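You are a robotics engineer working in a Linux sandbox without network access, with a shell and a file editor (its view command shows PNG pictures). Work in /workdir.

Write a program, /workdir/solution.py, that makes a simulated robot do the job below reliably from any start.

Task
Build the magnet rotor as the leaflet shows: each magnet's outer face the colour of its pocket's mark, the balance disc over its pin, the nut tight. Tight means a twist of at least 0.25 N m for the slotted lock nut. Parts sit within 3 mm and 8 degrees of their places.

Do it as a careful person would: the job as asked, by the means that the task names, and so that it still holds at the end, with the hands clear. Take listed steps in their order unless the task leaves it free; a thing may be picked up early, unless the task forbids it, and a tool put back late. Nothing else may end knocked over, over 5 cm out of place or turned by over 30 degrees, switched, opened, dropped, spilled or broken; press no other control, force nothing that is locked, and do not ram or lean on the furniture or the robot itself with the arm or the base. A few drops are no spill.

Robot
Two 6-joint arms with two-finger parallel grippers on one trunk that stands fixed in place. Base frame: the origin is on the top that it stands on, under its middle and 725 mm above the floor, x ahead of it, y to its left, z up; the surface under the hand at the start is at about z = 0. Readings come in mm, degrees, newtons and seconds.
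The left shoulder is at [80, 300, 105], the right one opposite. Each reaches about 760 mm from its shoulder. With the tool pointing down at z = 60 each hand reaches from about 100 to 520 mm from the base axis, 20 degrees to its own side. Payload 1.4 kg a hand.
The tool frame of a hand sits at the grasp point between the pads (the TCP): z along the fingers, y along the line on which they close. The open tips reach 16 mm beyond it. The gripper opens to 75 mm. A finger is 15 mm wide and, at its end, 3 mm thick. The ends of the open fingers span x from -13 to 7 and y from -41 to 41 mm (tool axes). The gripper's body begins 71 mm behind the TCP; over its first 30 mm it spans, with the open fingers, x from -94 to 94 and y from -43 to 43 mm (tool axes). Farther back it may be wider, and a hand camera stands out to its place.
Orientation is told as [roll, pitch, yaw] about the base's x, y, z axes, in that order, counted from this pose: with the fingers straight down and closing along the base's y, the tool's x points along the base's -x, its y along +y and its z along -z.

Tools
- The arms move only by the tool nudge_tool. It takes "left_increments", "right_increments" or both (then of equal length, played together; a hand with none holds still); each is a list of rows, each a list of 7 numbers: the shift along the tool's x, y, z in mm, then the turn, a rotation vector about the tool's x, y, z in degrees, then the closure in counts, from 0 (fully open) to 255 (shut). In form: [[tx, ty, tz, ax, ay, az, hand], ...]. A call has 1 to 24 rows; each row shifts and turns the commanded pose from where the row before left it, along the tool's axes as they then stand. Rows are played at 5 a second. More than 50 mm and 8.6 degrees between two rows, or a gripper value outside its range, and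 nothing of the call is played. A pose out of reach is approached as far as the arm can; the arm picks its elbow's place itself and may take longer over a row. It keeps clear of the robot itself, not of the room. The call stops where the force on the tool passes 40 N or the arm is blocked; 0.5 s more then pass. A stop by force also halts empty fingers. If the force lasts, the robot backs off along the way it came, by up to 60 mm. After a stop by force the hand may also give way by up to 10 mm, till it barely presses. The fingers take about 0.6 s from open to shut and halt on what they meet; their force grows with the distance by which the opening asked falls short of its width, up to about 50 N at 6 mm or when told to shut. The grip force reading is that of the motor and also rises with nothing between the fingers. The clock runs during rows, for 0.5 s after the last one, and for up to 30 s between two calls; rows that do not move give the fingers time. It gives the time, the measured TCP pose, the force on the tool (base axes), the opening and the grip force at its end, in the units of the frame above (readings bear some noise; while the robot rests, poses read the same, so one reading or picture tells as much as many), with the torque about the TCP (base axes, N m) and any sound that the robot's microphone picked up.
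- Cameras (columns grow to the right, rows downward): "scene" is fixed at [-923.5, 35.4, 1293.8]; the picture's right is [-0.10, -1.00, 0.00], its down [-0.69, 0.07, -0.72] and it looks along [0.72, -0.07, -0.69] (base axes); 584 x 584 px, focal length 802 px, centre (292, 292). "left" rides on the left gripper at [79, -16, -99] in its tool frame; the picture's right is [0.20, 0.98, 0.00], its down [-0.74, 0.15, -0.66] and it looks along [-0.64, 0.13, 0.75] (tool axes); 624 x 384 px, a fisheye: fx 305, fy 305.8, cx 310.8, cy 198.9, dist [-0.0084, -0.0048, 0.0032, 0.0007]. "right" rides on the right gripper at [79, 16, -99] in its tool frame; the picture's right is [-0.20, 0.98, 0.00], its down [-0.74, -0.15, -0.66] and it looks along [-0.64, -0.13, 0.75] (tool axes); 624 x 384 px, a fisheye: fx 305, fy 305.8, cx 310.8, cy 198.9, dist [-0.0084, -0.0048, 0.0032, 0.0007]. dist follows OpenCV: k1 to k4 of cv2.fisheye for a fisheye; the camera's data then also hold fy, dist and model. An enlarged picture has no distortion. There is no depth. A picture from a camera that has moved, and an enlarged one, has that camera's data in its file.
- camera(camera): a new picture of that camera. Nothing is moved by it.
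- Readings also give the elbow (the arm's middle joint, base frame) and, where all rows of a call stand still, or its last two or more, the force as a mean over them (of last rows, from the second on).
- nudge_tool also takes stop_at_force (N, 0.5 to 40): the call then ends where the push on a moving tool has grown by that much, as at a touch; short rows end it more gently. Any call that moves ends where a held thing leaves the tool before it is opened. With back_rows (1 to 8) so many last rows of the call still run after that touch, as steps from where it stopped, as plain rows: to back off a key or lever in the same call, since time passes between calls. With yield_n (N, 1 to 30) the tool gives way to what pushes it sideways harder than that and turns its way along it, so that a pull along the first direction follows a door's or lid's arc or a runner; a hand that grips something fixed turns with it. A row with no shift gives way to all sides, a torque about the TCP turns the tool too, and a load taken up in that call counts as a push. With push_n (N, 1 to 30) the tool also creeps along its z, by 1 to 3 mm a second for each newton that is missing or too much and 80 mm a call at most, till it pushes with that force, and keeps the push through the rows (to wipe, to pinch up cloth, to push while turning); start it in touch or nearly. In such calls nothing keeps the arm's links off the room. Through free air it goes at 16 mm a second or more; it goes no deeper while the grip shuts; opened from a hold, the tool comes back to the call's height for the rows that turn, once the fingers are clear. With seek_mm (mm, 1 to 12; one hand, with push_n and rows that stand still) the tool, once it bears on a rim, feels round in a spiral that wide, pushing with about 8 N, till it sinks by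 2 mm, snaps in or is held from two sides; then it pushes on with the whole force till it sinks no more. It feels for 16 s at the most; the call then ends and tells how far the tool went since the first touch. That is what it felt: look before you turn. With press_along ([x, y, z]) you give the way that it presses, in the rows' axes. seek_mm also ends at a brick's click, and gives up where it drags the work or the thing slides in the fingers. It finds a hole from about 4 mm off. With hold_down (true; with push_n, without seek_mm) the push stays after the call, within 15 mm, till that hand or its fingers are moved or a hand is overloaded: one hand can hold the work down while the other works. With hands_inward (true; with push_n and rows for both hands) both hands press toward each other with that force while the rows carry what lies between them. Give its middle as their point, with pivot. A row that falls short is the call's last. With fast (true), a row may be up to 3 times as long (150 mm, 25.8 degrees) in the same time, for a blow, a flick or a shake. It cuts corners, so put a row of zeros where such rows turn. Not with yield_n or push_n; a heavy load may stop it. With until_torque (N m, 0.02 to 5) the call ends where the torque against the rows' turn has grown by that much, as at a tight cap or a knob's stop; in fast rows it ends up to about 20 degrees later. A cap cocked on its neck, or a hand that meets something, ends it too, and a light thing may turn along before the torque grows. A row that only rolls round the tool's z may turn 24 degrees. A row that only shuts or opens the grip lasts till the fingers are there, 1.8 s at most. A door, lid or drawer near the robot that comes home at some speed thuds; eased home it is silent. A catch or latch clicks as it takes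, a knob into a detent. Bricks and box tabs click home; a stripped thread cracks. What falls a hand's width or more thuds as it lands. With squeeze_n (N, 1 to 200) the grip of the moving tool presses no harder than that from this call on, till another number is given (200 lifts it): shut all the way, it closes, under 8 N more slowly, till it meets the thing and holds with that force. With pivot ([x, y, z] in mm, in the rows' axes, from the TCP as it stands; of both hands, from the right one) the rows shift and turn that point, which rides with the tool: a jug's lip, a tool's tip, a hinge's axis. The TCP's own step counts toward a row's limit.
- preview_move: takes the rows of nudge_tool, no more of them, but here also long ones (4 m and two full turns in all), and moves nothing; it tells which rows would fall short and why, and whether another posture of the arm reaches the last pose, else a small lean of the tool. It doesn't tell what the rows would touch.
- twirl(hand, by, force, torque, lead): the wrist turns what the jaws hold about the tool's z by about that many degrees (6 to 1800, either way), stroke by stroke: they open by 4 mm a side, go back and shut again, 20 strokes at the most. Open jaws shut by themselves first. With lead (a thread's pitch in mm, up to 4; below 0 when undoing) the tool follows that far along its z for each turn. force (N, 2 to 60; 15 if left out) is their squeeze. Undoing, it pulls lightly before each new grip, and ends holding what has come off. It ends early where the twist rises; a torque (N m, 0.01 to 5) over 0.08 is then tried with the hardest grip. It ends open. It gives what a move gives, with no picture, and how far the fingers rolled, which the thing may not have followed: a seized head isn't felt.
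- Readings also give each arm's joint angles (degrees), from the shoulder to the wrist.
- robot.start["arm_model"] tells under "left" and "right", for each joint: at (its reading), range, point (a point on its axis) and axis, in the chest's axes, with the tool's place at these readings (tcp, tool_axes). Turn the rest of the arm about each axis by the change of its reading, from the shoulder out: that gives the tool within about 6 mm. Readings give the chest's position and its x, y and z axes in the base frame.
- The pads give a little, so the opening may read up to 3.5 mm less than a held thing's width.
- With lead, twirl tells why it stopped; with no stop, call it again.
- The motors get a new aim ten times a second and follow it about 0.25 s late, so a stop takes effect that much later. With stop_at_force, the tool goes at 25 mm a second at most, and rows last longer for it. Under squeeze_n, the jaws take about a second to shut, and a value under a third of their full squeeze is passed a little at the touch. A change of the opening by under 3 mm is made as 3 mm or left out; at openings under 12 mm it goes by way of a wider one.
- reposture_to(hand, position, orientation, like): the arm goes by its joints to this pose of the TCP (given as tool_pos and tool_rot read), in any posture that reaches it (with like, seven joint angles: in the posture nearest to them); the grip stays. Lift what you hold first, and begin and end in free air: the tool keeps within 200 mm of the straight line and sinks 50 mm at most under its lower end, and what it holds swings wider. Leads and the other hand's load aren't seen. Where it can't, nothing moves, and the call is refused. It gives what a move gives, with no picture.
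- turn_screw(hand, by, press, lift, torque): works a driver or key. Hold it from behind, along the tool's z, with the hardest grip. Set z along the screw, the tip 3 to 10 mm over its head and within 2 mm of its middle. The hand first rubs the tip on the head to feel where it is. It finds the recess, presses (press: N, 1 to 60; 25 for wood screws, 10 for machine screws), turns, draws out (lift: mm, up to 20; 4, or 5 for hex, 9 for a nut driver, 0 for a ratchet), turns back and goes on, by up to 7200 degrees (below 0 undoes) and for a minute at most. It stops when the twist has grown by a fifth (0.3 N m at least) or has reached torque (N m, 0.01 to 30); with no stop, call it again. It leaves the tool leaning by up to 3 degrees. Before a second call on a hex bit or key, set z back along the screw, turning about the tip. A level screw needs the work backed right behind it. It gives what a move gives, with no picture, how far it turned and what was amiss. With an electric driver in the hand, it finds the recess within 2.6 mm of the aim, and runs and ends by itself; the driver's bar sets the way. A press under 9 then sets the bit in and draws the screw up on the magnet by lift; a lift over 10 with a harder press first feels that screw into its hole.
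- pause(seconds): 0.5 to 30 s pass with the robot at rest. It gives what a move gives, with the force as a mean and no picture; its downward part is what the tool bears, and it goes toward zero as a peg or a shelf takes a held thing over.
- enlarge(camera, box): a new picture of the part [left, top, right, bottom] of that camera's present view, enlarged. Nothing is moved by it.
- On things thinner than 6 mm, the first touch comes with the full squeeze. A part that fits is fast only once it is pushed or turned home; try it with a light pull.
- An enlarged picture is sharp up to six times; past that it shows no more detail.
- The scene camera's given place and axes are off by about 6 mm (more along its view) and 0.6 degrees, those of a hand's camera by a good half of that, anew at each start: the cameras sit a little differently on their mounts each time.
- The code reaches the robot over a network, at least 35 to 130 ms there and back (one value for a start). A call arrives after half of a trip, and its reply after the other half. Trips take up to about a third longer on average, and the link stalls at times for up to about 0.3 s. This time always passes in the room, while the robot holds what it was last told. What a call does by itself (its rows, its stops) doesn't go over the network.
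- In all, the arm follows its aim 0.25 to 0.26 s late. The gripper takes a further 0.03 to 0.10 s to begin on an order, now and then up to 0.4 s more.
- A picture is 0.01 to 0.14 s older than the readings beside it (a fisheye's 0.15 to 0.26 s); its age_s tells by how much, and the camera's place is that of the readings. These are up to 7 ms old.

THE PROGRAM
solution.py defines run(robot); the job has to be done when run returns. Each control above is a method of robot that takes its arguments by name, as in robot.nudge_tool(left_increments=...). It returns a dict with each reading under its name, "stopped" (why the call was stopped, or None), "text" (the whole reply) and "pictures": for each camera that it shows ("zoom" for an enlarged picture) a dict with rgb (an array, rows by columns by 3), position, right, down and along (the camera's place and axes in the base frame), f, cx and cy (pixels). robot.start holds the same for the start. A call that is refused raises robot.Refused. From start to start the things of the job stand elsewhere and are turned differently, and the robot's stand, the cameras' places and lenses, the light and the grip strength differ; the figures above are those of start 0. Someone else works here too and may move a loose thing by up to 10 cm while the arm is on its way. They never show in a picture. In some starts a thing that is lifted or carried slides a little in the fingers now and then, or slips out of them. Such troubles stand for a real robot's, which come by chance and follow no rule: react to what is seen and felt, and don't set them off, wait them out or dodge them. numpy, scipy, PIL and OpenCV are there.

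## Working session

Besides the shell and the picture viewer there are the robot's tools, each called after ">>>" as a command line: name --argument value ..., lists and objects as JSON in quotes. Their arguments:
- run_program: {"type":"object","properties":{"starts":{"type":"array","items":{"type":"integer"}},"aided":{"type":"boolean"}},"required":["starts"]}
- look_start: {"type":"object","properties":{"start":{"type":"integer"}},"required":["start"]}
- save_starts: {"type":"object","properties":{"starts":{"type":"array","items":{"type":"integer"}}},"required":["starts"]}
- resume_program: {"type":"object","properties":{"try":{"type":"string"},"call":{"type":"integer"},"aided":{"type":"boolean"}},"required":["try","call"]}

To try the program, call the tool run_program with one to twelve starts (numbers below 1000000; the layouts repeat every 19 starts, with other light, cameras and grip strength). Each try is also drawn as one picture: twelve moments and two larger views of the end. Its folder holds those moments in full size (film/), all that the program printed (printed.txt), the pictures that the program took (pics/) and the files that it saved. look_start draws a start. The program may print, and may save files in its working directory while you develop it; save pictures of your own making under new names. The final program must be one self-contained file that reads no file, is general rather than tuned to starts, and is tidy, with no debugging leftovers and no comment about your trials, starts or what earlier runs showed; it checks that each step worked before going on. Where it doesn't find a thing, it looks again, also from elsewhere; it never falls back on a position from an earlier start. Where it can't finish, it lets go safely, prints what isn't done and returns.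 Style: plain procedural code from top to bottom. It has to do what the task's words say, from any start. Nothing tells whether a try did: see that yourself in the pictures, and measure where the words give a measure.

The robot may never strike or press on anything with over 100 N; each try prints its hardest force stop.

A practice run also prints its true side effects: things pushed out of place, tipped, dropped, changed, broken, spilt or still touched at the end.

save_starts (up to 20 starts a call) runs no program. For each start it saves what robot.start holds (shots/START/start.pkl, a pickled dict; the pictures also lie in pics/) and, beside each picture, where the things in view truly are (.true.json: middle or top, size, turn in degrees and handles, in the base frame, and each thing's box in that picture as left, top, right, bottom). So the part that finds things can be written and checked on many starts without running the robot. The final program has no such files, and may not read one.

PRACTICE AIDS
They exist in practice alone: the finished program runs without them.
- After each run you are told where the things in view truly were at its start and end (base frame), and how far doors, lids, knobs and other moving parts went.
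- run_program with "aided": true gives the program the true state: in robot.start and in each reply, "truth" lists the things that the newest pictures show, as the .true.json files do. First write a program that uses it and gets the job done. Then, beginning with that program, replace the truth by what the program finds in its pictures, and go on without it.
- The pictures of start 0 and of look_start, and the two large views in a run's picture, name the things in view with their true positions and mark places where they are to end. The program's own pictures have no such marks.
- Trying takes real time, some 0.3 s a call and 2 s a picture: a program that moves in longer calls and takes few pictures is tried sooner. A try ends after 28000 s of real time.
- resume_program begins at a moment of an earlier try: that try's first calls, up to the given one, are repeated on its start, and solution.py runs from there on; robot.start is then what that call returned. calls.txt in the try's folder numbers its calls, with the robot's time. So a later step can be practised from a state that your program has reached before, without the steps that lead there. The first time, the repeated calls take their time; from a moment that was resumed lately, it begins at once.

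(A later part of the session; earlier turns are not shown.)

```bash
cd /workdir && cat parts/p4*.py
```

```text
# ---------------------------------------------------------------- seeing

def view_of(picture, pose, bodies=(), warmth=0.0):
    """A picture as brightness, redness, blueness and greenness, with its camera and what is in the way."""
    rgb = np.float32(picture["rgb"] * np.exp([-warmth / 2, 0, warmth / 2]))
    red, green, blue = np.moveaxis(cv2.GaussianBlur(rgb, (0, 0), 1.0), -1, 0)
    features = np.dstack([red + green + blue + 30, 4 * (red - green), 4 * (blue - red), 4 * (2 * green - red - blue)])
    return Record(rgb=rgb, features=features, pose=pose, bodies=list(bodies),
                  f=np.array([picture["f"], picture.get("fy", picture["f"])]),
                  centre=np.array([picture["cx"], picture["cy"]]) - 0.5, dist=picture.get("dist"))


def pixels(lens, local):
    """Where points in the camera's axes lie in its picture."""
    if lens.dist is None:
        return lens.centre + lens.f * local[..., :2] / np.maximum(local[..., 2:], 1)
    off_axis = norm(local[..., :2], axis=-1, keepdims=True) + 1e-9
    angle = np.arctan2(off_axis, local[..., 2:])
    return lens.centre + lens.f * local[..., :2] / off_axis * angle * np.polyval([*lens.dist[::-1], 1], angle**2)


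def project(view, points):
    return pixels(view, (points - view.pose[:3, 3]) @ view.pose[:3, :3])


def inside(view, uv):
    return ((uv > 3) & (uv < np.array(view.features.shape[1::-1]) - 4)).all(-1)


def sample(image, uv):
    grid = np.float32(uv).reshape(-1, uv.shape[-2], 2)
    values = cv2.remap(image, grid[..., 0], grid[..., 1], cv2.INTER_LINEAR, borderMode=cv2.BORDER_REPLICATE)
    return values.reshape(uv.shape[:-1] + image.shape[2:])


def scale_at(view, point):
    """Pixels to a millimetre."""
    return view.f[0] / max((point - view.pose[:3, 3]) @ view.pose[:3, 2], 30)


def hand_view(arm, picture):
    T = tool(arm)
    bodies = [carry(T, body) for body in finger_bodies(arm.width)]
    if arm.load is not None:
        bodies.append(carry(T @ arm.hold, arm.load.kind.hull))
    return view_of(picture, T @ arm.mount, bodies, arm.warmth)


def close_up(cell, arm, points, margin=0.0):
    """An enlarged picture of these points and what lies round them; None if they are out of sight."""
    points = np.vstack([points + margin * step for step in ring(1, 0, 8)])
    uv = pixels(arm.lens, carry(inv(tool(arm) @ arm.mount), points))
    if inside(arm.lens, uv).mean() < 0.3:
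        return None
    size = np.array(arm.lens.features.shape[1::-1])
    low, high = (uv.min(0) - 4).clip(0, size - 24), (uv.max(0) + 4).clip(24, size)
    reply = cell.robot.enlarge(camera=arm.name, box=[int(value) for value in (*low, *high)])
    return hand_view(arm, reply["pictures"]["zoom"])


def behind(view, bodies):
    """The same view with these bodies in the way."""
    return Record(**{**vars(view), "bodies": list(bodies)})


def core_bodies(cell):
    bodies = [drum(55.5, -62, -1, 16), drum(11, 0, SHAFT_TOP, 8)]
    return [carry(cell.core.pose, body) for body in bodies] if cell.core in cell.things else []


def screens(cell, thing):
    """The bodies that may hide a thing; a holder's top is taken a little low, for what lies on it."""
    if thing.kind is CORE:
        return [carry(rider.pose, rider.kind.hull) for rider in riders(cell, thing)]
    others = [other for other in all_of(cell, BAR) + all_of(cell, HOLDER) if thing not in (other, other.holder)]
    return core_bodies(cell) + [carry(raised(other.pose, -2 * (other.kind is HOLDER)), other.kind.hull) for other in others]


def visible_edges(view, model, T):
    eye = view.pose[:3, 3]
    edges = unhidden(placed(model(carry(inv(T), eye)), T), eye, view.bodies, 0.8)
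    sight = eye - edges[:, :3]
    facing = (sight * edges[:, 9:12]).sum(1) > 0.2 * norm(sight, axis=1)
    return placed(edges[facing & inside(view, project(view, edges[:, :3]))], inv(T))


def edge_normals(view, edges):
    """Each edge's place in the picture, and the way across it to its inner side."""
    uv = project(view, edges[:, :3])
    along, inward = (project(view, edges[:, :3] + 0.1 * edges[:, k:k + 3]) - uv for k in (3, 6))
    across = along[:, ::-1] * [-1, 1] / (norm(along, axis=1, keepdims=True) + 1e-9)
    return uv, across * np.sign((inward * across).sum(1, keepdims=True))


def contrast(change, colours, brightness):
    return np.where(colours.any(-1), (change * colours).sum(-1), norm(change, axis=-1)) / (4 * brightness)


def best_match(view, model, poses, shifts, spacing):
    """Of all these poses, each moved by each shift, the one whose edges show the most contrast."""
    reach = max(1.0, 0.6 * spacing * scale_at(view, poses[0][:3, 3]))
    features = cv2.GaussianBlur(view.features, (0, 0), 0.6 * reach)
    best, most = poses[0], -np.inf
    for T in poses:
        edges = placed(visible_edges(view, model, T), T)
        edges = edges[::1 + len(edges) // 120]
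        if len(edges) < 15:
            continue
        across = reach * edge_normals(view, edges)[1]
        uv = project(view, edges[:, :3] + shifts[:, None])
        inner, outer = sample(features, uv + across), sample(features, uv - across)
        steps = contrast(inner - outer, edges[:, 12:], (inner + outer)[..., 0] / 2)
        score = (steps.clip(-0.1, 0.1) * inside(view, uv)).mean(1)
        if score.max() > most:
            best, most = shifted(T, shifts[score.argmax()]), score.max()
    return best


def grid(spacing, *spans):
    axes = [spacing * np.arange(-int(span / spacing), int(span / spacing) + 1) for span in spans]
    return np.stack(np.meshgrid(*axes, indexing="ij"), -1).reshape(-1, len(spans))


def find_edges(view, edges, reach):
    """For each edge the nearest strong step within so many pixels: its place, normal and whether there is one."""
    uv, across = edge_normals(view, edges)
    reach = max(3, int(reach))
    offsets = np.arange(-reach - 1, reach + 2)
    profile = sample(view.features, uv[:, None] + across[:, None] * offsets[:, None])
    steps = contrast(profile[:, 2:] - profile[:, :-2], edges[:, None, 12:], profile[..., 0].mean(1, keepdims=True))
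    rows = np.arange(len(edges))
    peak = (np.minimum(steps, 0.064 + 0.2 * steps) * (1 - 0.5 * (offsets[1:-1] / reach)**2)).argmax(1)
    for _ in range(2):
        peak = peak.clip(1, 2 * reach - 1)
        peak += np.argmax([steps[rows, peak + k] for k in (-1, 0, 1)], axis=0) - 1
    found = (peak > 0) & (peak < 2 * reach)
    peak = peak.clip(1, 2 * reach - 1)
    before, top, after = (steps[rows, peak + k] for k in (-1, 0, 1))
    offset = peak - reach + np.clip(0.5 * (before - after) / np.minimum(before - 2 * top + after, -1e-9), -1, 1)
    return uv + across * offset[:, None], across, found & (top > 0.02)


def fit_edges(view, model, guess, spread, reaches=(3, 2, 1.2, 0.8), start=None):
    """The pose that lays a model on the picture's edges, and the share of its edges that are borne out.

    The spread tells how far each of the six parts of a step may well lead from the guess.
    """
    T = guess if start is None else start
    scale, prior = scale_at(view, guess[:3, 3]), np.array(spread, float)**-2
    nudges = [step_pose(0.01 * unit) for unit in np.eye(6)]
    for reach in reaches:
        edges = visible_edges(view, model, T)
        if len(edges) < 20:
            return guess, 0.0
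        seen, across, found = find_edges(view, placed(edges, T), reach * scale)

        def misses(pose):
            return ((seen - project(view, carry(pose, edges[:, :3]))) * across).sum(1) / scale

        for width in (0.5 * reach, 0.5 * reach, 0.3 * reach, 0.3 * reach):
            miss = misses(T)
            slope = np.column_stack([(miss - misses(T @ nudge)) / 0.01 for nudge in nudges])
            weighted = slope.T * found / (1 + (miss / width)**2)**2 / (2 * width)**2
            T = T @ step_pose(np.linalg.solve(weighted @ slope + np.diag(prior),
                                              weighted @ miss - prior * step_between(guess, T)))
    return T, np.mean(found & (abs(misses(T)) < max(0.5, 1 / scale)))


def colours_at(view, points):
    """1 where the picture is red, -1 where it is blue, else 0."""
    values = sample(view.features, project(view, points))
    red, blue = (values[..., channel] / (4 * values[..., 0]) for channel in (1, 2))
    return 1.0 * ((red > 0.09) & (red > -0.7 * blue)) - 1.0 * (blue > 0.09)


def painted(view, T, lowest=1.0):
    """How well a magnet at T bears out the colours: 1 fully, -1 if they are swapped; None if it is hidden."""
    spots = [line((2 * x, -9, 45), (2 * x, 9, 45), UP, UP, ANY) for x in (-1, 1)]
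    for x, y in itertools.product((-1, 1), repeat=2):
        spots.append(line((2 * x, 13 * y, lowest), (2 * x, 13 * y, 44.5), UP, (0, y, 0), ANY, 6))
        spots.append(line((4 * x, 6 * y, lowest), (4 * x, 6 * y, 44.5), UP, (x, 0, 0), ANY, 4))
    spots = visible_edges(view, lambda eye: np.vstack(spots), T)
    if len(spots) < 6:
        return None
    return np.mean(colours_at(view, carry(T, spots[:, :3])) * np.sign(spots[:, 0]))


def strange_colours(cell, view, points):
    """The picture's colours at these points, and where they tell whether an unknown magnet is there.

    They don't where a point is hidden, or in line with a known magnet, a mark, the trunk, the leaflet or the wall.
    """
    eye, uv = view.pose[:3, 3], project(view, points)
    coloured = [drum(45, 0, 900, 8)] + [carry(thing.pose, thing.kind.hull) for thing in all_of(cell, BAR) + cell.scenery]
    coloured += [carry(cell.core.pose @ flat((0, 0, 0), 45 * index), box((6, 16, 17), 0, (52.5, 0, -17))) for index in range(8)]
    coloured += [carry(cell.core.pose @ pocket(index, -2), box((8, 26, 2))) for index in cell.filled]
    telling = inside(view, uv) & in_sight(points, eye, view.bodies + screens(cell, new_thing(BAR)), 1)
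    return colours_at(view, points), telling & in_sight(eye + 4 * (points - eye), eye, coloured, 3)


def fit_colours(cell, space, clues):
    """The magnet that best explains the colours that a block of points shows from several sides.

    It is found by trial and error from many starts. Returns its pose, and for each side
    the area that bears it out and the area that speaks against it.
    """
    points, normals = magnet_skin()
    corner, spacing, shape = space[0, 0, 0], norm(space[1, 0, 0] - space[0, 0, 0]), np.array(space.shape[:3])
    inner = np.pad(np.ones(shape - 2, bool), 1)
    clues = [(eye, colours * inner, telling | ~inner) for eye, colours, telling in clues]

    def areas(poses):
        R, middles = poses[:, :3, :3], poses[:, :3, 3]
        places = (points @ R.transpose(0, 2, 1) + middles[:, None] - corner) / spacing
        places = np.ravel_multi_index(np.moveaxis(places.round().astype(int), -1, 0), shape, mode="clip")
        sides = []
        for eye, colours, telling in clues:
            sight = np.einsum("nij,ni->nj", R, eye - middles) / norm(eye - middles, axis=1, keepdims=True)
            shown, colour = (sight @ normals.T).clip(0) * telling.take(places), colours.take(places)
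            sides.append([(shown * (colour * points[:, 0] > 0)).sum(1), (shown * (colour == 0)).sum(1)])
        return np.array(sides).T

    votes = sum(telling * np.where(colours, 1, -1) for _, colours, telling in clues)
    poses = frame(cell.chance.choice(space[votes >= min(2, votes.max())], 1500), Rotation.random(1500, cell.chance).as_matrix())
    for count, scatter in zip(np.geomspace(800, 12, 16), np.geomspace(1, 0.06, 16)):
        steps = cell.chance.normal(0, scatter, (len(poses), 10, 6)) * np.repeat([4, 14], 3) * (np.arange(10) > 0)[:, None]
        trials = poses.repeat(10, 0) @ step_pose(steps.reshape(-1, 6))
        scores = (areas(trials).sum(2) @ [1, -0.6]).reshape(-1, 10)
        kept = np.argsort(-scores.max(1))[:int(count)]
        poses = trials[10 * kept + scores[kept].argmax(1)]
    return poses[0] @ frame(-BAR.middle), *areas(poses[:1])[0]


def pin_detail(view, T):
    """How much fine detail shows where a pin on T's x axis would stand out from the plain top; None if hidden."""
    points = np.vstack([ring(radius, z, 8) for radius in (1.2, 2.5) for z in np.arange(1, PIN_TOP + 1, 1.5)])
    points, eye = points + [PIN_RADIUS, 0, 0], carry(inv(T), view.pose[:3, 3])
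    backdrop = points + (points - eye) * points[:, 2:] / (eye[2] - points[:, 2:])
    uv = project(view, carry(T, points))
    clear = (norm(backdrop, axis=1) < 36) & in_sight(backdrop, eye, [drum(13.5, 0, SHAFT_TOP + 1, 12)], 0)
    clear &= inside(view, uv) & in_sight(carry(T, points), view.pose[:3, 3], view.bodies, 2)
    if clear.sum() < 20:
        return None
    fine, coarse = (cv2.GaussianBlur(np.log(view.features[..., 0]), (0, 0), blur * scale_at(view, T[:3, 3]))
                    for blur in (0.2, 1.2))
    return sample(abs(fine - coarse), uv[clear]).mean()


def hole_turn(view, T):
    """By how much the small hole of a disc at T lies turned from its x axis; None if it doesn't show."""
    angles = np.arange(0, 360, 0.5)
    spots = np.vstack([ring(1.8, PLATE_TOP, 12), ring(4.4, PLATE_TOP, 12)]) + [PIN_RADIUS, 0, 0]
    points = carry(T, spots @ turn(2, -angles))
    uv = project(view, points)
    bodies = view.bodies + [carry(T, drum(21, PLATE_TOP, HUB_TOP))]
    seen = inside(view, uv) & in_sight(points, view.pose[:3, 3], bodies, 0.3)
    values = sample(view.features, uv)
    steps = contrast(values[:, :12] - values[:, 12:], ANY, values[:, 12:, 0])
    score = np.percentile(steps * seen[:, :12] * seen[:, 12:], 30, axis=1)
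    near = abs(wrap(angles - angles[score.argmax()])) < 8
    say('hole', score.max(), score[~near].max(), angles[score.argmax()])
    if score.max() < max(0.04, 2 * score[~near].max()):
        return None
    weights = (score - score.max() / 2).clip(0) * near
    return heading(weights @ ring(1, 0, len(angles)))


# ---------------------------------------------------------------- measuring

def calibrate_camera(cell, arm):
    """Find where the camera truly sits from the outline of the open fingers, and its cast from their grey."""
    T = tool(arm)
    edges = finger_edges(arm.width)
    view = close_up(cell, arm, carry(T, edges[:, :3]), 8)
    view.bodies = []
    shifts = grid(1.0, 10, 10, 7) * [1, 1, 2] @ view.pose[:3, :3].T
    guess = best_match(view, lambda eye: edges, [T], shifts, 1.5)
    seen, quality = fit_edges(view, lambda eye: edges, guess, (9, 9, 9, 0.01, 0.01, 0.01), (2, 1.2, 0.8))
    if quality > 0.7:
        arm.mount = inv(seen) @ T @ arm.mount
        spots = [(x, side * arm.width / 2, z) for x in (-4, 0, 4) for z in (-4, 0, 4, 8) for side in (-1, 1)]
        red, _, blue = sample(view.rgb, project(view, carry(seen, spots))).mean(0)
        arm.warmth += np.log(red / blue)
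    return quality > 0.7


def levelled(T, height):
    return flat([*T[:2, 3], height], heading(T[:3, 0]))


def calibrate_arms(cell):
    """Fit the joints' errors to all that has been seen: things stand level, and the core stays put."""
    side, q, seen, level, tilt_error, core = (np.array([getattr(sighting, name) for sighting in cell.sightings])
                                              for name in ("side", "q", "seen", "level", "tilt_error", "core"))
    error = 0.3 + norm(seen[:, :3, 3], axis=1) / 250

    def placings(errors):
        poses = [true_pose(arm, q, own) for arm, own in zip(cell.arms, errors.reshape(2, 9))]
        return np.where(side[:, None, None], poses[1], poses[0]) @ seen

    def misses(errors):
        T = placings(errors)
        parts = [errors / np.tile([2.0] * 6 + [0.7] * 3, 2), (T[:, 2, 3] - level) / error,
                 np.degrees(T[:, 0, 2]) / tilt_error, np.degrees(T[:, 1, 2]) / tilt_error]
        if core.any():
            middle = np.average(T[core], axis=0, weights=error[core]**-2)
            parts += [((T[core, :2, 3] - middle[:2, 3]) / error[core, None]).ravel(),
                      np.degrees(T[core, :3, 0] @ middle[:3, 1]) / 0.5]
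        return np.concatenate(parts)

    errors = least_squares(misses, np.concatenate([arm.errors for arm in cell.arms]), loss="soft_l1", f_scale=2).x
    cell.arms[0].errors, cell.arms[1].errors = errors.reshape(2, 9)
    for sighting, T in zip(cell.sightings, placings(errors)):
        if sighting.thing.sighting is sighting:
            sighting.thing.pose = levelled(T, sighting.level)
    for thing in cell.things:
        if thing.holder is not None:
            thing.pose = thing.holder.pose @ thing.slot


def new_thing(kind, pose=None, holder=None):
    """A thing that rides on a holder or on the core has its slot there; a handled one may lie anyhow."""
    return Record(kind=kind, pose=pose, holder=holder, slot=None, handled=kind is BAR, sighting=None, view=None,
                  hole_shows=False)


def squared_up(kind, T):
    """A pose with the axis that is nearly upright, if there is one, made quite so."""
    axis = T[:3, abs(T[2, :3]).argmax()]
    tilt = np.cross(axis * np.sign(axis[2]), UP)
    R = Rotation.from_rotvec(tilt * (norm(tilt) < 0.12)).as_matrix()
    return frame(carry(T, kind.middle), R @ T[:3, :3]) @ frame(-kind.middle)


def note(cell, arm, thing, T):
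    """Take in that a thing's view shows it at T. Returns that pose by the improved calibration.

    For planning, a loose thing is lifted out of whatever it seems to have sunk into.
    """
    if thing.handled:
        T = squared_up(thing.kind, T)
        thing.pose = raised(T, np.clip(-gaps(carry(T, thing.kind.hull), obstacles(cell, arm, thing)).min(), 0, 4))
        return T
    kind, seen = thing.kind, inv(tool(arm)) @ T
    thing.sighting = Record(thing=thing, side=cell.arms.index(arm), q=joints(arm, arm.reading), seen=seen,
                            level=kind.level, tilt_error=kind.tilt_error, core=kind is CORE)
    cell.sightings.append(thing.sighting)
    calibrate_arms(cell)
    change = tool(arm) @ seen @ inv(T)
    thing.view.pose, thing.view.bodies = change @ thing.view.pose, [carry(change, body) for body in thing.view.bodies]
    return change @ T


def all_of(cell, kind):
    return [thing for thing in cell.things if thing.kind is kind]


def riders(cell, holder):
    return [thing for thing in cell.things if thing.holder is holder]


def model_of(cell, thing):
    if thing.kind is not HOLDER:
        return thing.kind.edges
    return lambda eye: holder_edges(eye, [magnet.slot[:3, 3] for magnet in riders(cell, thing)])


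def locate(view, thing, model, guesses, span):
    """Fit a thing within a span of one of these poses. Returns its pose and the quality of the fit.

    An arm that is not yet calibrated misjudges the distance, so nearer and farther are tried as well.
    """
    spacing, tilt = max(2.0, span / 12), 8 if thing.handled else 4
    shifts = np.pad(grid(spacing, span, span), ((0, 0), (0, 1)))
    spread = (3, 3, 3, 6, 6, 6) if thing.kind is BAR else (20, 20, 15, tilt, tilt, 10 if thing.kind.period else 0.01)
    ray, fits = guesses[0][:3, 3] - view.pose[:3, 3], []
    for farther in (0,) if thing.handled else (0, -0.04, 0.04, -0.08, 0.08, -0.12, 0.12):
        guess = best_match(view, model, [shifted(T, farther * ray) for T in guesses], shifts, spacing)
        fits.append(fit_edges(view, model, guess, spread, (2 * spacing, 3, 2, 1.2, 0.8)))
        if not 0.2 < fits[-1][1] < 0.8:
            break
    return max(fits, key=lambda fit: fit[1])


def measure(cell, arm, thing, span=14.0):
    """The pose of a thing as seen from where the arm is; None if it isn't there."""
    kind = thing.kind
    points = carry(thing.pose, kind.hull)
    if arm.load is not None:
        points = np.vstack([points, carry(tool(arm) @ arm.hold, arm.load.kind.hull)])
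    view = close_up(cell, arm, points, span)
    if view is None:
        return None
    if arm.load is not None:
        measure_load(cell, arm, view)
    thing.view = behind(view, view.bodies + screens(cell, thing))
    guesses = [spun(thing.pose, kind.middle, yaw) for yaw in ((-6, -3, 0, 3, 6) if kind.period else [0])]
    T, quality = locate(thing.view, thing, model_of(cell, thing), guesses, span)
    coloured = kind is not BAR or (painted(thing.view, T) or 0) > 0.6
    return note(cell, arm, thing, T) if quality > 0.55 and coloured else None


def measure_on_shaft(cell, thing, core):
    """Find the disc or the nut on the shaft in the core's latest view. Tells whether it is there."""
    view, model = cell.core.view, thing.kind.edges
    view = behind(view, view.bodies[:4] + core_bodies(cell))
    yaw = heading((inv(core) @ thing.pose)[:3, 0])
    heights = np.arange(0 if thing.kind is DISC else HUB_TOP, 42, 1.0)
    guess = best_match(view, model, [core @ flat((0, 0, 0), yaw)], np.outer(heights, core[:3, 2]), 1.5)
    T, quality = fit_edges(view, model, guess, (0.7, 0.7, 4, 2, 2, 0.01))
    slot = inv(core) @ T
    say('on shaft', thing.kind.name, quality, step_between(np.eye(4), slot), _true(thing.kind.name))
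    if quality < 0.5 or norm(slot[:2, 3]) > 3:
        return False
    angle = hole_turn(view, T) if thing.kind is DISC else None
    thing.holder, thing.slot = cell.core, flat(slot[2, 3] * UP, yaw + (angle or 0))
    thing.hole_shows = angle is not None
    thing.pose = cell.core.pose @ thing.slot
    return True


def viewpoints(cell, arm, thing, nearest=115):
    """Joint readings for a clear look at a thing, each from another side than those before, and not too slantwise."""
    middle, q, sights = carry(thing.pose, thing.kind.middle), np.zeros((0, 6)), np.zeros((0, 3))
    turns = np.array([leaning(yaw, lean) @ turn(2, roll)
                      for yaw in range(0, 360, 20) for lean in range(0, 49, 12) for roll in range(0, 360, 90)])
    for distance in nearest + np.array([0, 55, 125, 205]):
        poses = frame(middle, turns) @ frame((0, 0, -distance))
        more, eyes = joints_for(arm, poses), (poses @ arm.mount)[:, :3, 3]
        easy = (comfort(cell, arm, poses, OPEN) > 15) & (abs(more[:, 4]) < 40) & (abs(more[:, 5]) < 100)
        easy &= clearance(cell, arm, more + arm.errors[:6], OPEN) > 25
        easy &= in_sight(eyes, middle + 20 * UP, core_bodies(cell), 0) | (apart(middle, cell.core.pose) < 65)
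        q, sights = np.vstack([q, more[easy]]), np.vstack([sights, eyes[easy] - middle])
        if len(q) > 11:
            break
    sights /= norm(sights, axis=1, keepdims=True)
    chosen = [norm(q[:, 4:] * [3, 1], axis=1).argmin()] if len(q) else []
    while 0 < len(chosen) < min(6, len(q)):
        chosen.append((norm(sights[:, None] - sights[chosen], axis=2).min(1) * (sights[:, 2] - 0.3)).argmax())
    return list(q[chosen])


def measure_load(cell, arm, view):
    """Refresh how the load sits in the fingers, and note that it has been seen there.

    The soft pads let it tilt a little, and it may have slid along the tool's x and z or turned about its y.
    """
    T, hold = tool(arm), arm.gripped

    def model(eye):
        return placed(arm.load.kind.edges(carry(inv(hold), eye)), hold)

    bare = behind(view, view.bodies[:4] + core_bodies(cell))
    seen, quality = fit_edges(bare, model, T, (0.7, 0.4, 0.5, 1.2, 0.8, 0.6))
    step = step_between(T, seen)
    if quality < 0.65 or norm(step[:3]) > 1.5 or abs(step[4]) > 1.5:
        pad = frame((0, 0, 10))
        poses = [T @ pad @ frame(R=turn(1, pitch)) @ inv(pad) for pitch in range(-24, 25, 3)]
        shifts = (grid(1.0, 10, 0, 10) + [0, 0, 4]) @ T[:3, :3].T
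        slid, better = fit_edges(bare, model, T, (3, 0.4, 3, 1.2, 5, 0.6), start=best_match(bare, model, poses, shifts, 1.5))
        say('slid?', quality, step, better, step_between(T, slid))
        if better > max(0.6, quality):
            seen, quality = slid, better
            arm.gripped = inv(T) @ seen @ hold
    if quality > 0.55:
        arm.hold, arm.load_seen = inv(T) @ seen @ hold, True
        view.bodies[4] = carry(T @ arm.hold, arm.load.kind.hull)
```

```bash
cd /workdir && cat parts/p5*.py
```

```text
# ---------------------------------------------------------------- searching

CELL = 4.0
BENCH = np.pad(grid(CELL, 420, 640) + [360, 0], ((0, 0), (0, 1))).reshape(211, 321, 3)


def bench_charts(view, height):
    """Two maps of a level plane, 1 for yes, -1 for no and 0 where unseen: unlike the bench; red or blue."""
    points = BENCH + height * UP
    uv = project(view, points)
    seen = inside(view, uv) & in_sight(points, view.pose[:3, 3], view.bodies, 2)
    red, green, blue = np.moveaxis(np.log(sample(cv2.blur(view.rgb, (2, 2)), uv) + 5), -1, 0)
    tint = np.dstack([(red - blue) / 2, green - (red + blue) / 2, green])
    greenish = seen & (tint[..., 1] > 0.09)
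    if greenish.sum() < 500:
        return 0.0 * seen, 0.0 * seen
    warmer, greener, lighter = np.moveaxis(tint - np.median(tint[greenish], axis=0), -1, 0)
    unlike = np.maximum(np.hypot(warmer, greener) / 0.04 - 2.5, (-lighter - 0.65) / 0.15).clip(-1, 1)
    gaudy = np.float32(seen & (abs(warmer) > 0.17) & (greener < -0.2))
    gaudy = cv2.dilate(gaudy, cv2.getStructuringElement(cv2.MORPH_ELLIPSE, (7, 7)))
    return seen * unlike, 2 * cv2.GaussianBlur(gaudy, (0, 0), 1) - 1


def likeness(chart, within, around):
    """For each place on a map, how far it says yes at the points within and no at the points around."""
    kernel = np.zeros((151, 151), np.float32)
    for points, sign in ((within, 1), (around, -1)):
        np.add.at(kernel, tuple(np.round(points[:, :2] / CELL).astype(int).T + 75), sign / len(points) / 2)
    return cv2.filter2D(np.float32(chart), -1, kernel, borderType=cv2.BORDER_CONSTANT)


def rings(*radii):
    return np.vstack([ring(radius, 0, 80) for radius in radii])


def peaks(score):
    """Up to three places on the bench, well apart, where a map is highest and above zero."""
    spots = []
    while score.max() > 0 and len(spots) < 3:
        spots.append(BENCH[np.unravel_index(score.argmax(), score.shape)])
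        say('spot', spots[-1], score.max())
        score[norm(BENCH - spots[-1], axis=-1) < 60] = 0
    return spots


def likely_spots(cell, view, thing):
    """The places on the bench that look most like the core, a holder, the disc or the nut."""
    kind = thing.kind
    if thing.handled:
        scenery = [carry(other.pose, 1.06 * other.kind.hull) for other in cell.scenery]
        view = behind(view, view.bodies + core_bodies(cell) + scenery)
    unlike, gaudy = bench_charts(view, {CORE: CORE_TOP - 4, HOLDER: 25, DISC: 4, NUT: 7}[kind])
    if kind is CORE:
        return peaks(likeness(unlike, rings(25, 48), rings(70, 85)) + likeness(gaudy, rings(53), rings(20, 85)) - 1.1)
    if kind is HOLDER:
        return peaks(likeness(unlike, rings(25, 50), rings(85, 95)) + likeness(gaudy, rings(40), rings(85)) - 1.1)
    if kind is DISC:
        return peaks(likeness(unlike, rings(28, 42), rings(60, 66)) - 0.72 + 0.25 * thing.handled)
    return peaks(likeness(unlike, rings(14), rings(32, 38)) - 0.75 + 0.25 * thing.handled)


def magnet_spots(cell, view, near, reach):
    """The places round a point, on the bench or on the core, that show red or blue which belongs to nothing known."""
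    on_bench = cv2.fillConvexPoly(0 * cell.room, cv2.convexHull(cv2.findNonZero(np.uint8(cell.room > 20))), 1)
    on_core = norm((BENCH - cell.core.pose[:3, 3])[..., :2], axis=-1) < 75
    spots = []
    for height, region in ((HOLDER_TOP + 2, on_bench), (CORE_TOP + 6, on_core)):
        colours, telling = strange_colours(cell, view, BENCH + height * UP)
        area = CELL**2 * np.float32(abs(colours) * telling * region * (norm(BENCH - near, axis=-1) < reach))
        spots += [spot + height * UP for spot in peaks(121 * cv2.blur(area, (11, 11)) - 100)]
    return spots


def resting(kind, spot, R):
    """The pose of a thing that rests in this attitude with its middle over a spot."""
    T = frame(spot, R) @ frame(-kind.middle)
    return raised(T, spot[2] - carry(T, kind.hull)[:, 2].min())


def attitudes(thing):
    """The ways in which a thing may stand; one that was dropped may lean on another."""
    ways = [turn(2, yaw) for yaw in np.arange(0, thing.kind.period or 1, 6)]
    return ways + [turn(2, yaw) @ turn(1, tilt) for yaw in range(0, 360, 30) for tilt in (12, 24)] * thing.handled


def slot_colours(view, T):
    return [painted(view, T @ flat(slot), 22) for slot in SLOTS]


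def fit_holder(view, holder, T):
    """A holder's outline is nearly square, so its magnets decide how it stands. Returns its pose and the fit's quality."""
    turned = locate(view, holder, holder_edges, [T @ flat((0, 0, 0), 90)], 8)[0]
    T = max(T, turned, key=lambda T: norm([colour or 0 for colour in slot_colours(view, T)]))
    slots = [slot for slot, colour in zip(SLOTS, slot_colours(view, T)) if abs(colour or 0) > 0.3]
    if not slots:
        return T, 0.0
    return locate(view, holder, lambda eye: holder_edges(eye, slots), [spun(T, (0, 0, 0), yaw) for yaw in (-4, 0, 4)], 12)


def read_slots(cell, holder, T):
    """Note which slots of a holder, just seen at T, bear a magnet, and which way round."""
    say('slots', slot_colours(holder.view, T))
    for slot, colour in zip(SLOTS, slot_colours(holder.view, T)):
        known = [magnet for magnet in riders(cell, holder) if apart(magnet.slot, slot) < 1]
        if colour is not None and abs(colour) > 0.6:
            magnet = known[0] if known else new_thing(BAR, holder=holder)
            magnet.slot = flat(slot, 180 * (colour < 0))
            magnet.pose = holder.pose @ magnet.slot
            cell.things += [] if known else [magnet]
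        elif colour is not None and abs(colour) < 0.15 and known:
            cell.things.remove(known[0])


def read_pockets(cell, T):
    """Note which pockets of the core, just seen at T, have a magnet flush in them, the right way round.

    Returns how well each pocket bears that out; None for one that is hidden.
    """
    view = behind(cell.core.view, cell.core.view.bodies + core_bodies(cell)[1:])
    colours = [painted(view, T @ pocket(index, -MAGNET[2]), MAGNET[2]) for index in range(8)]
    say('pockets', [c if c is None else round(float(c), 2) for c in colours])
    cell.filled |= {index for index, colour in enumerate(colours) if colour is not None and colour > 0.6}
    return colours


def count_magnets(cell):
    """Keep no more magnets on the missing list than are unaccounted for, and at least one if any is."""
    if len(cell.filled) + len(all_of(cell, BAR)) > 8:
        for magnet in all_of(cell, BAR):
            if magnet.holder is None:
                mislay(cell, magnet, magnet.pose)
    lacking = max(0, 8 - len(cell.filled) - len(all_of(cell, BAR)))
    for magnet in [thing for thing in cell.missing if thing.kind is BAR][lacking:]:
        cell.missing.remove(magnet)
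    if lacking and not cell.missing:
        cell.missing.append(new_thing(BAR, min(all_of(cell, HOLDER), key=lambda holder: len(riders(cell, holder))).pose))


def recover(cell, thing):
    cell.missing.remove(thing)
    cell.things.append(thing)


def plausible(cell, thing, T):
    """Whether a thing may truly lie as it was fitted, and isn't one that is known already."""
    if thing.handled:
        lowest = carry(T, thing.kind.hull)[:, 2].min()
        return -12 < lowest < (CORE_TOP + 25 if apart(T, cell.core.pose) < 75 else 52)
    twin = any(apart(T, other.pose) < 105 for other in all_of(cell, thing.kind))
    return abs(T[2, 3] - thing.kind.level) < 70 and T[2, 2] > 0.98 and not twin


def identify(cell, arm, thing, spot, span=0.0):
    """Look closely whether a missing thing is at this spot, and take it in if so."""
    kind = thing.kind
    guesses = [resting(kind, spot, R) if thing.handled else frame(spot + kind.level * UP, R) for R in attitudes(thing)]
    span += 12 + kind.radius / 4
    view = close_up(cell, arm, carry(guesses[0], kind.hull), span + 15 * thing.handled + 4)
    if view is None:
        return False
    view = behind(view, view.bodies + core_bodies(cell))
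    T, quality = locate(view, thing, kind.edges, guesses, span)
    if kind is HOLDER:
        T, quality = fit_holder(view, thing, T)
    say('identify', kind.name, quality, T[:3, 3], T[2, :3], _true(kind.name, T[:3, 3]))
    if quality < 0.7 or not plausible(cell, thing, T):
        return False
    recover(cell, thing)
    thing.view = view
    read_details(cell, thing, note(cell, arm, thing, T))
    return True


def read_details(cell, thing, T):
    """Read a holder's slots, the core's pockets or the disc's hole. Returns the pose, the disc's with x to the hole."""
    if thing.kind is HOLDER:
        read_slots(cell, thing, T)
    if thing.kind is CORE:
        read_pockets(cell, T)
    spin = flat((0, 0, 0), (hole_turn(thing.view, T) or 0) if thing.kind is DISC else 0)
    thing.pose = thing.pose @ spin
    if thing.sighting is not None:
        thing.sighting.seen = thing.sighting.seen @ spin
    return T @ spin


def look_in_fixtures(cell, arm, thing):
    """See whether a missing thing has come to sit in a slot, in a pocket or on the shaft. Tells whether it has."""
    for base in [cell.core] + (all_of(cell, HOLDER) if thing.kind is BAR else []):
        T = measure(cell, arm, base, 20) if in_view(arm, base) else None
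        if T is not None and thing.kind is BAR:
            read_details(cell, base, T)
            count_magnets(cell)
        elif T is not None and measure_on_shaft(cell, thing, T):
            recover(cell, thing)
        if thing not in cell.missing:
            return True
    return False


def scan(cell, arm, things):
    """Take a wide picture and follow up whatever in it may be one of these missing things."""
    picture = cell.robot.camera(camera=arm.name)["pictures"][arm.name]
    for thing in things:
        for spot in likely_spots(cell, hand_view(arm, picture), thing):
            taken = any(apart(spot, other.pose) < other.kind.radius * 0.8 for other in cell.things)
            if (thing.handled or not taken) and identify(cell, arm, thing, spot):
                break
    return picture


def make_out_magnet(cell, magnet, spot):
    """Look at a spot from several sides for a missing magnet, however it lies, and take it in. Tells whether it has."""
    space, clues = (grid(2.0, 64, 64, 40) + spot + 10 * UP).reshape(65, 65, 41, 3), []
    for arm, q in stations(cell, new_thing(BAR, flat(spot - BAR.middle)), 130)[:6]:
        travel(cell, arm, q, OPEN)
        if look_in_fixtures(cell, arm, magnet):
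            return True
        view = close_up(cell, arm, space[::64, ::64, ::40].reshape(-1, 3))
        clues.append((view.pose[:3, 3], *strange_colours(cell, view, space)))
        if len(clues) < 3:
            continue
        T, hits, misses = fit_colours(cell, space, clues)
        say('colours', spot, carry(T, BAR.middle), T[2, :3], hits, misses, _true('magnet', carry(T, BAR.middle)))
        if (hits > 100).sum() >= 2 and hits.sum() > 4 * misses.sum() and plausible(cell, magnet, T):
            magnet.pose = either_way(T)[0]
            if measure(cell, arm, magnet, 8) is not None:
                recover(cell, magnet)
                return True
    return False


def lookouts(cell, arm, swings):
    """Joint readings high above the bench with the camera looking down."""
    inward = -np.sign(arm.foot[1])
    q = np.array([[inward * swing, *PARKED[1:4], 30 * side, -108 * side] for side in (1, -1) for swing in swings[::side]])
    return q[clearance(cell, arm, q, OPEN) > 30]


def find_leaflet(chart):
    """The leaflet's pose, by its lower edge and its two ends."""
    def patch(ys, near, far):
        return np.array([(side * x, y, 0) for y in ys for x in range(near, far, 4) for side in (-1, 1)])

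    within = np.vstack([patch((-84, -70), 0, 200), patch(range(-88, -60, 2), 170, 200)])
    around = np.vstack([patch((-108, -122), 0, 200), patch(range(-104, -76, 2), 225, 255)])
    scores = np.array([likeness(chart.clip(-1, 1), within @ turn(2, yaw).T, around @ turn(2, yaw).T)
                       for yaw in range(0, 360, 3)])
    step, *place = np.unravel_index(scores.argmax(), scores.shape)
    say('leaflet', BENCH[tuple(place)], 3 * step, scores.max())
    return flat(BENCH[tuple(place)], 3 * step)


def find_wall(charts, leaflet):
    """The pose of the wall behind the leaflet, by the step that its foot makes on the maps."""
    local = np.broadcast_to(carry(inv(leaflet), BENCH), charts.shape + (3,))
    seen, steps = (charts != 0) & (abs(local[..., 0]) > 250), []
    for yaw in range(-30, 31, 2):
        strips = (local[seen] @ turn(2, yaw)[:, 1] / CELL).clip(0, 109).astype(int)
        profile = np.bincount(strips, charts[seen], 110) / (np.bincount(strips, minlength=110) + 20)
        steps.append(np.convolve(profile, np.repeat([1, -1], 8), "same")[20:100])
    step, strip = np.unravel_index(np.argmax(steps), np.shape(steps))
    say('wall', 2 * step - 30, CELL * (strip + 20), np.max(steps) / 8)
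    return leaflet @ flat((0, 0, 0), 2 * step - 30) @ frame((0, CELL * (strip + 20), 0))


def survey(cell):
    """Look over the whole bench with both hands; note where it is bare, and what the arms must keep clear of."""
    shots = []
    for arm in cell.arms:
        for q in lookouts(cell, arm, (10, 40, 70)):
            travel(cell, arm, q, OPEN)
            known = cell.core in cell.things
            shots.append((arm, arm.reading, scan(cell, arm, list(cell.missing))))
            if known and in_view(arm, cell.core):
                measure(cell, arm, cell.core, 45)
    charts = np.array([bench_charts(hand_view(Record(**{**vars(arm), "reading": reading}), picture), 0)[0]
                       for arm, reading, picture in shots], np.float32)
    chart = (charts + charts.clip(max=0)).sum(0) / 2
    leaflet = find_leaflet(chart)
    cell.scenery = [new_thing(LEAFLET, leaflet), new_thing(WALL, find_wall(charts, leaflet))]
    cell.room = CELL * cv2.distanceTransform(np.uint8(cv2.blur(chart, (5, 5)) < -0.1), cv2.DIST_L2, 5)


def in_view(arm, thing):
    T, points = tool(arm), carry(thing.pose, thing.kind.hull)
    camera = T @ arm.mount
    framed = inside(arm.lens, pixels(arm.lens, carry(inv(camera), points)))
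    return np.mean(framed & in_sight(points, camera[:3, 3], [carry(T, body) for body in finger_bodies(arm.width)], 2)) > 0.9


def stations(cell, thing, nearest):
    """Arms and joint readings for looking at a thing, those of the nearer arm first."""
    arms = sorted(cell.arms, key=lambda arm: apart(arm.foot, thing.pose))
    return [(arm, q) for arm in arms for q in viewpoints(cell, arm, thing, nearest)]


def search_for(cell, thing):
    """Look for a missing thing: first round the place where it was last known to be, then everywhere.

    A magnet that doesn't show nearby is left for later while there are others, which may well hide it.
    """
    looks, hints, checked = [], [], []
    if thing.pose is not None:
        below = thing.pose[:3, 3] * [1, 1, 0]
        by_core = thing.handled and apart(below, cell.core.pose) < 110
        looks = stations(cell, cell.core if by_core else new_thing(thing.kind, flat(below)), 200)[:5]
        hints = [below] * thing.handled + [cell.core.pose[:3, 3]] * int(by_core)
    close_looks = len(looks)
    for swings, arm in itertools.product(((-25, 25, 55), (10, 40, 70)), cell.arms):
        looks += [(arm, q) for q in lookouts(cell, arm, swings)]
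    for count, (arm, q) in enumerate(looks):
        if count >= close_looks and thing.kind is BAR and all_of(cell, BAR):
            return
        travel(cell, arm, q, OPEN)
        if thing.handled and look_in_fixtures(cell, arm, thing):
            return
        if thing.kind is BAR:
            view = hand_view(arm, scan(cell, arm, []))
            for spot in magnet_spots(cell, view, below, 200 if count < close_looks else np.inf):
                if all(norm(spot - old) > 40 for old in checked) and make_out_magnet(cell, thing, spot):
                    return
                checked.append(spot)
        else:
            scan(cell, arm, [thing])
            if thing not in cell.missing or any(identify(cell, arm, thing, spot, 40) for spot in hints):
                return
    raise Trouble(f"the {thing.kind.name} is not to be found")


def search(cell):
    """Look for all that is missing, the magnets last."""
    for kind in (CORE, HOLDER, DISC, NUT, BAR):
        count_magnets(cell)
        for thing in list(cell.missing):
            if thing.kind is kind and thing in cell.missing:
                search_for(cell, thing)
```

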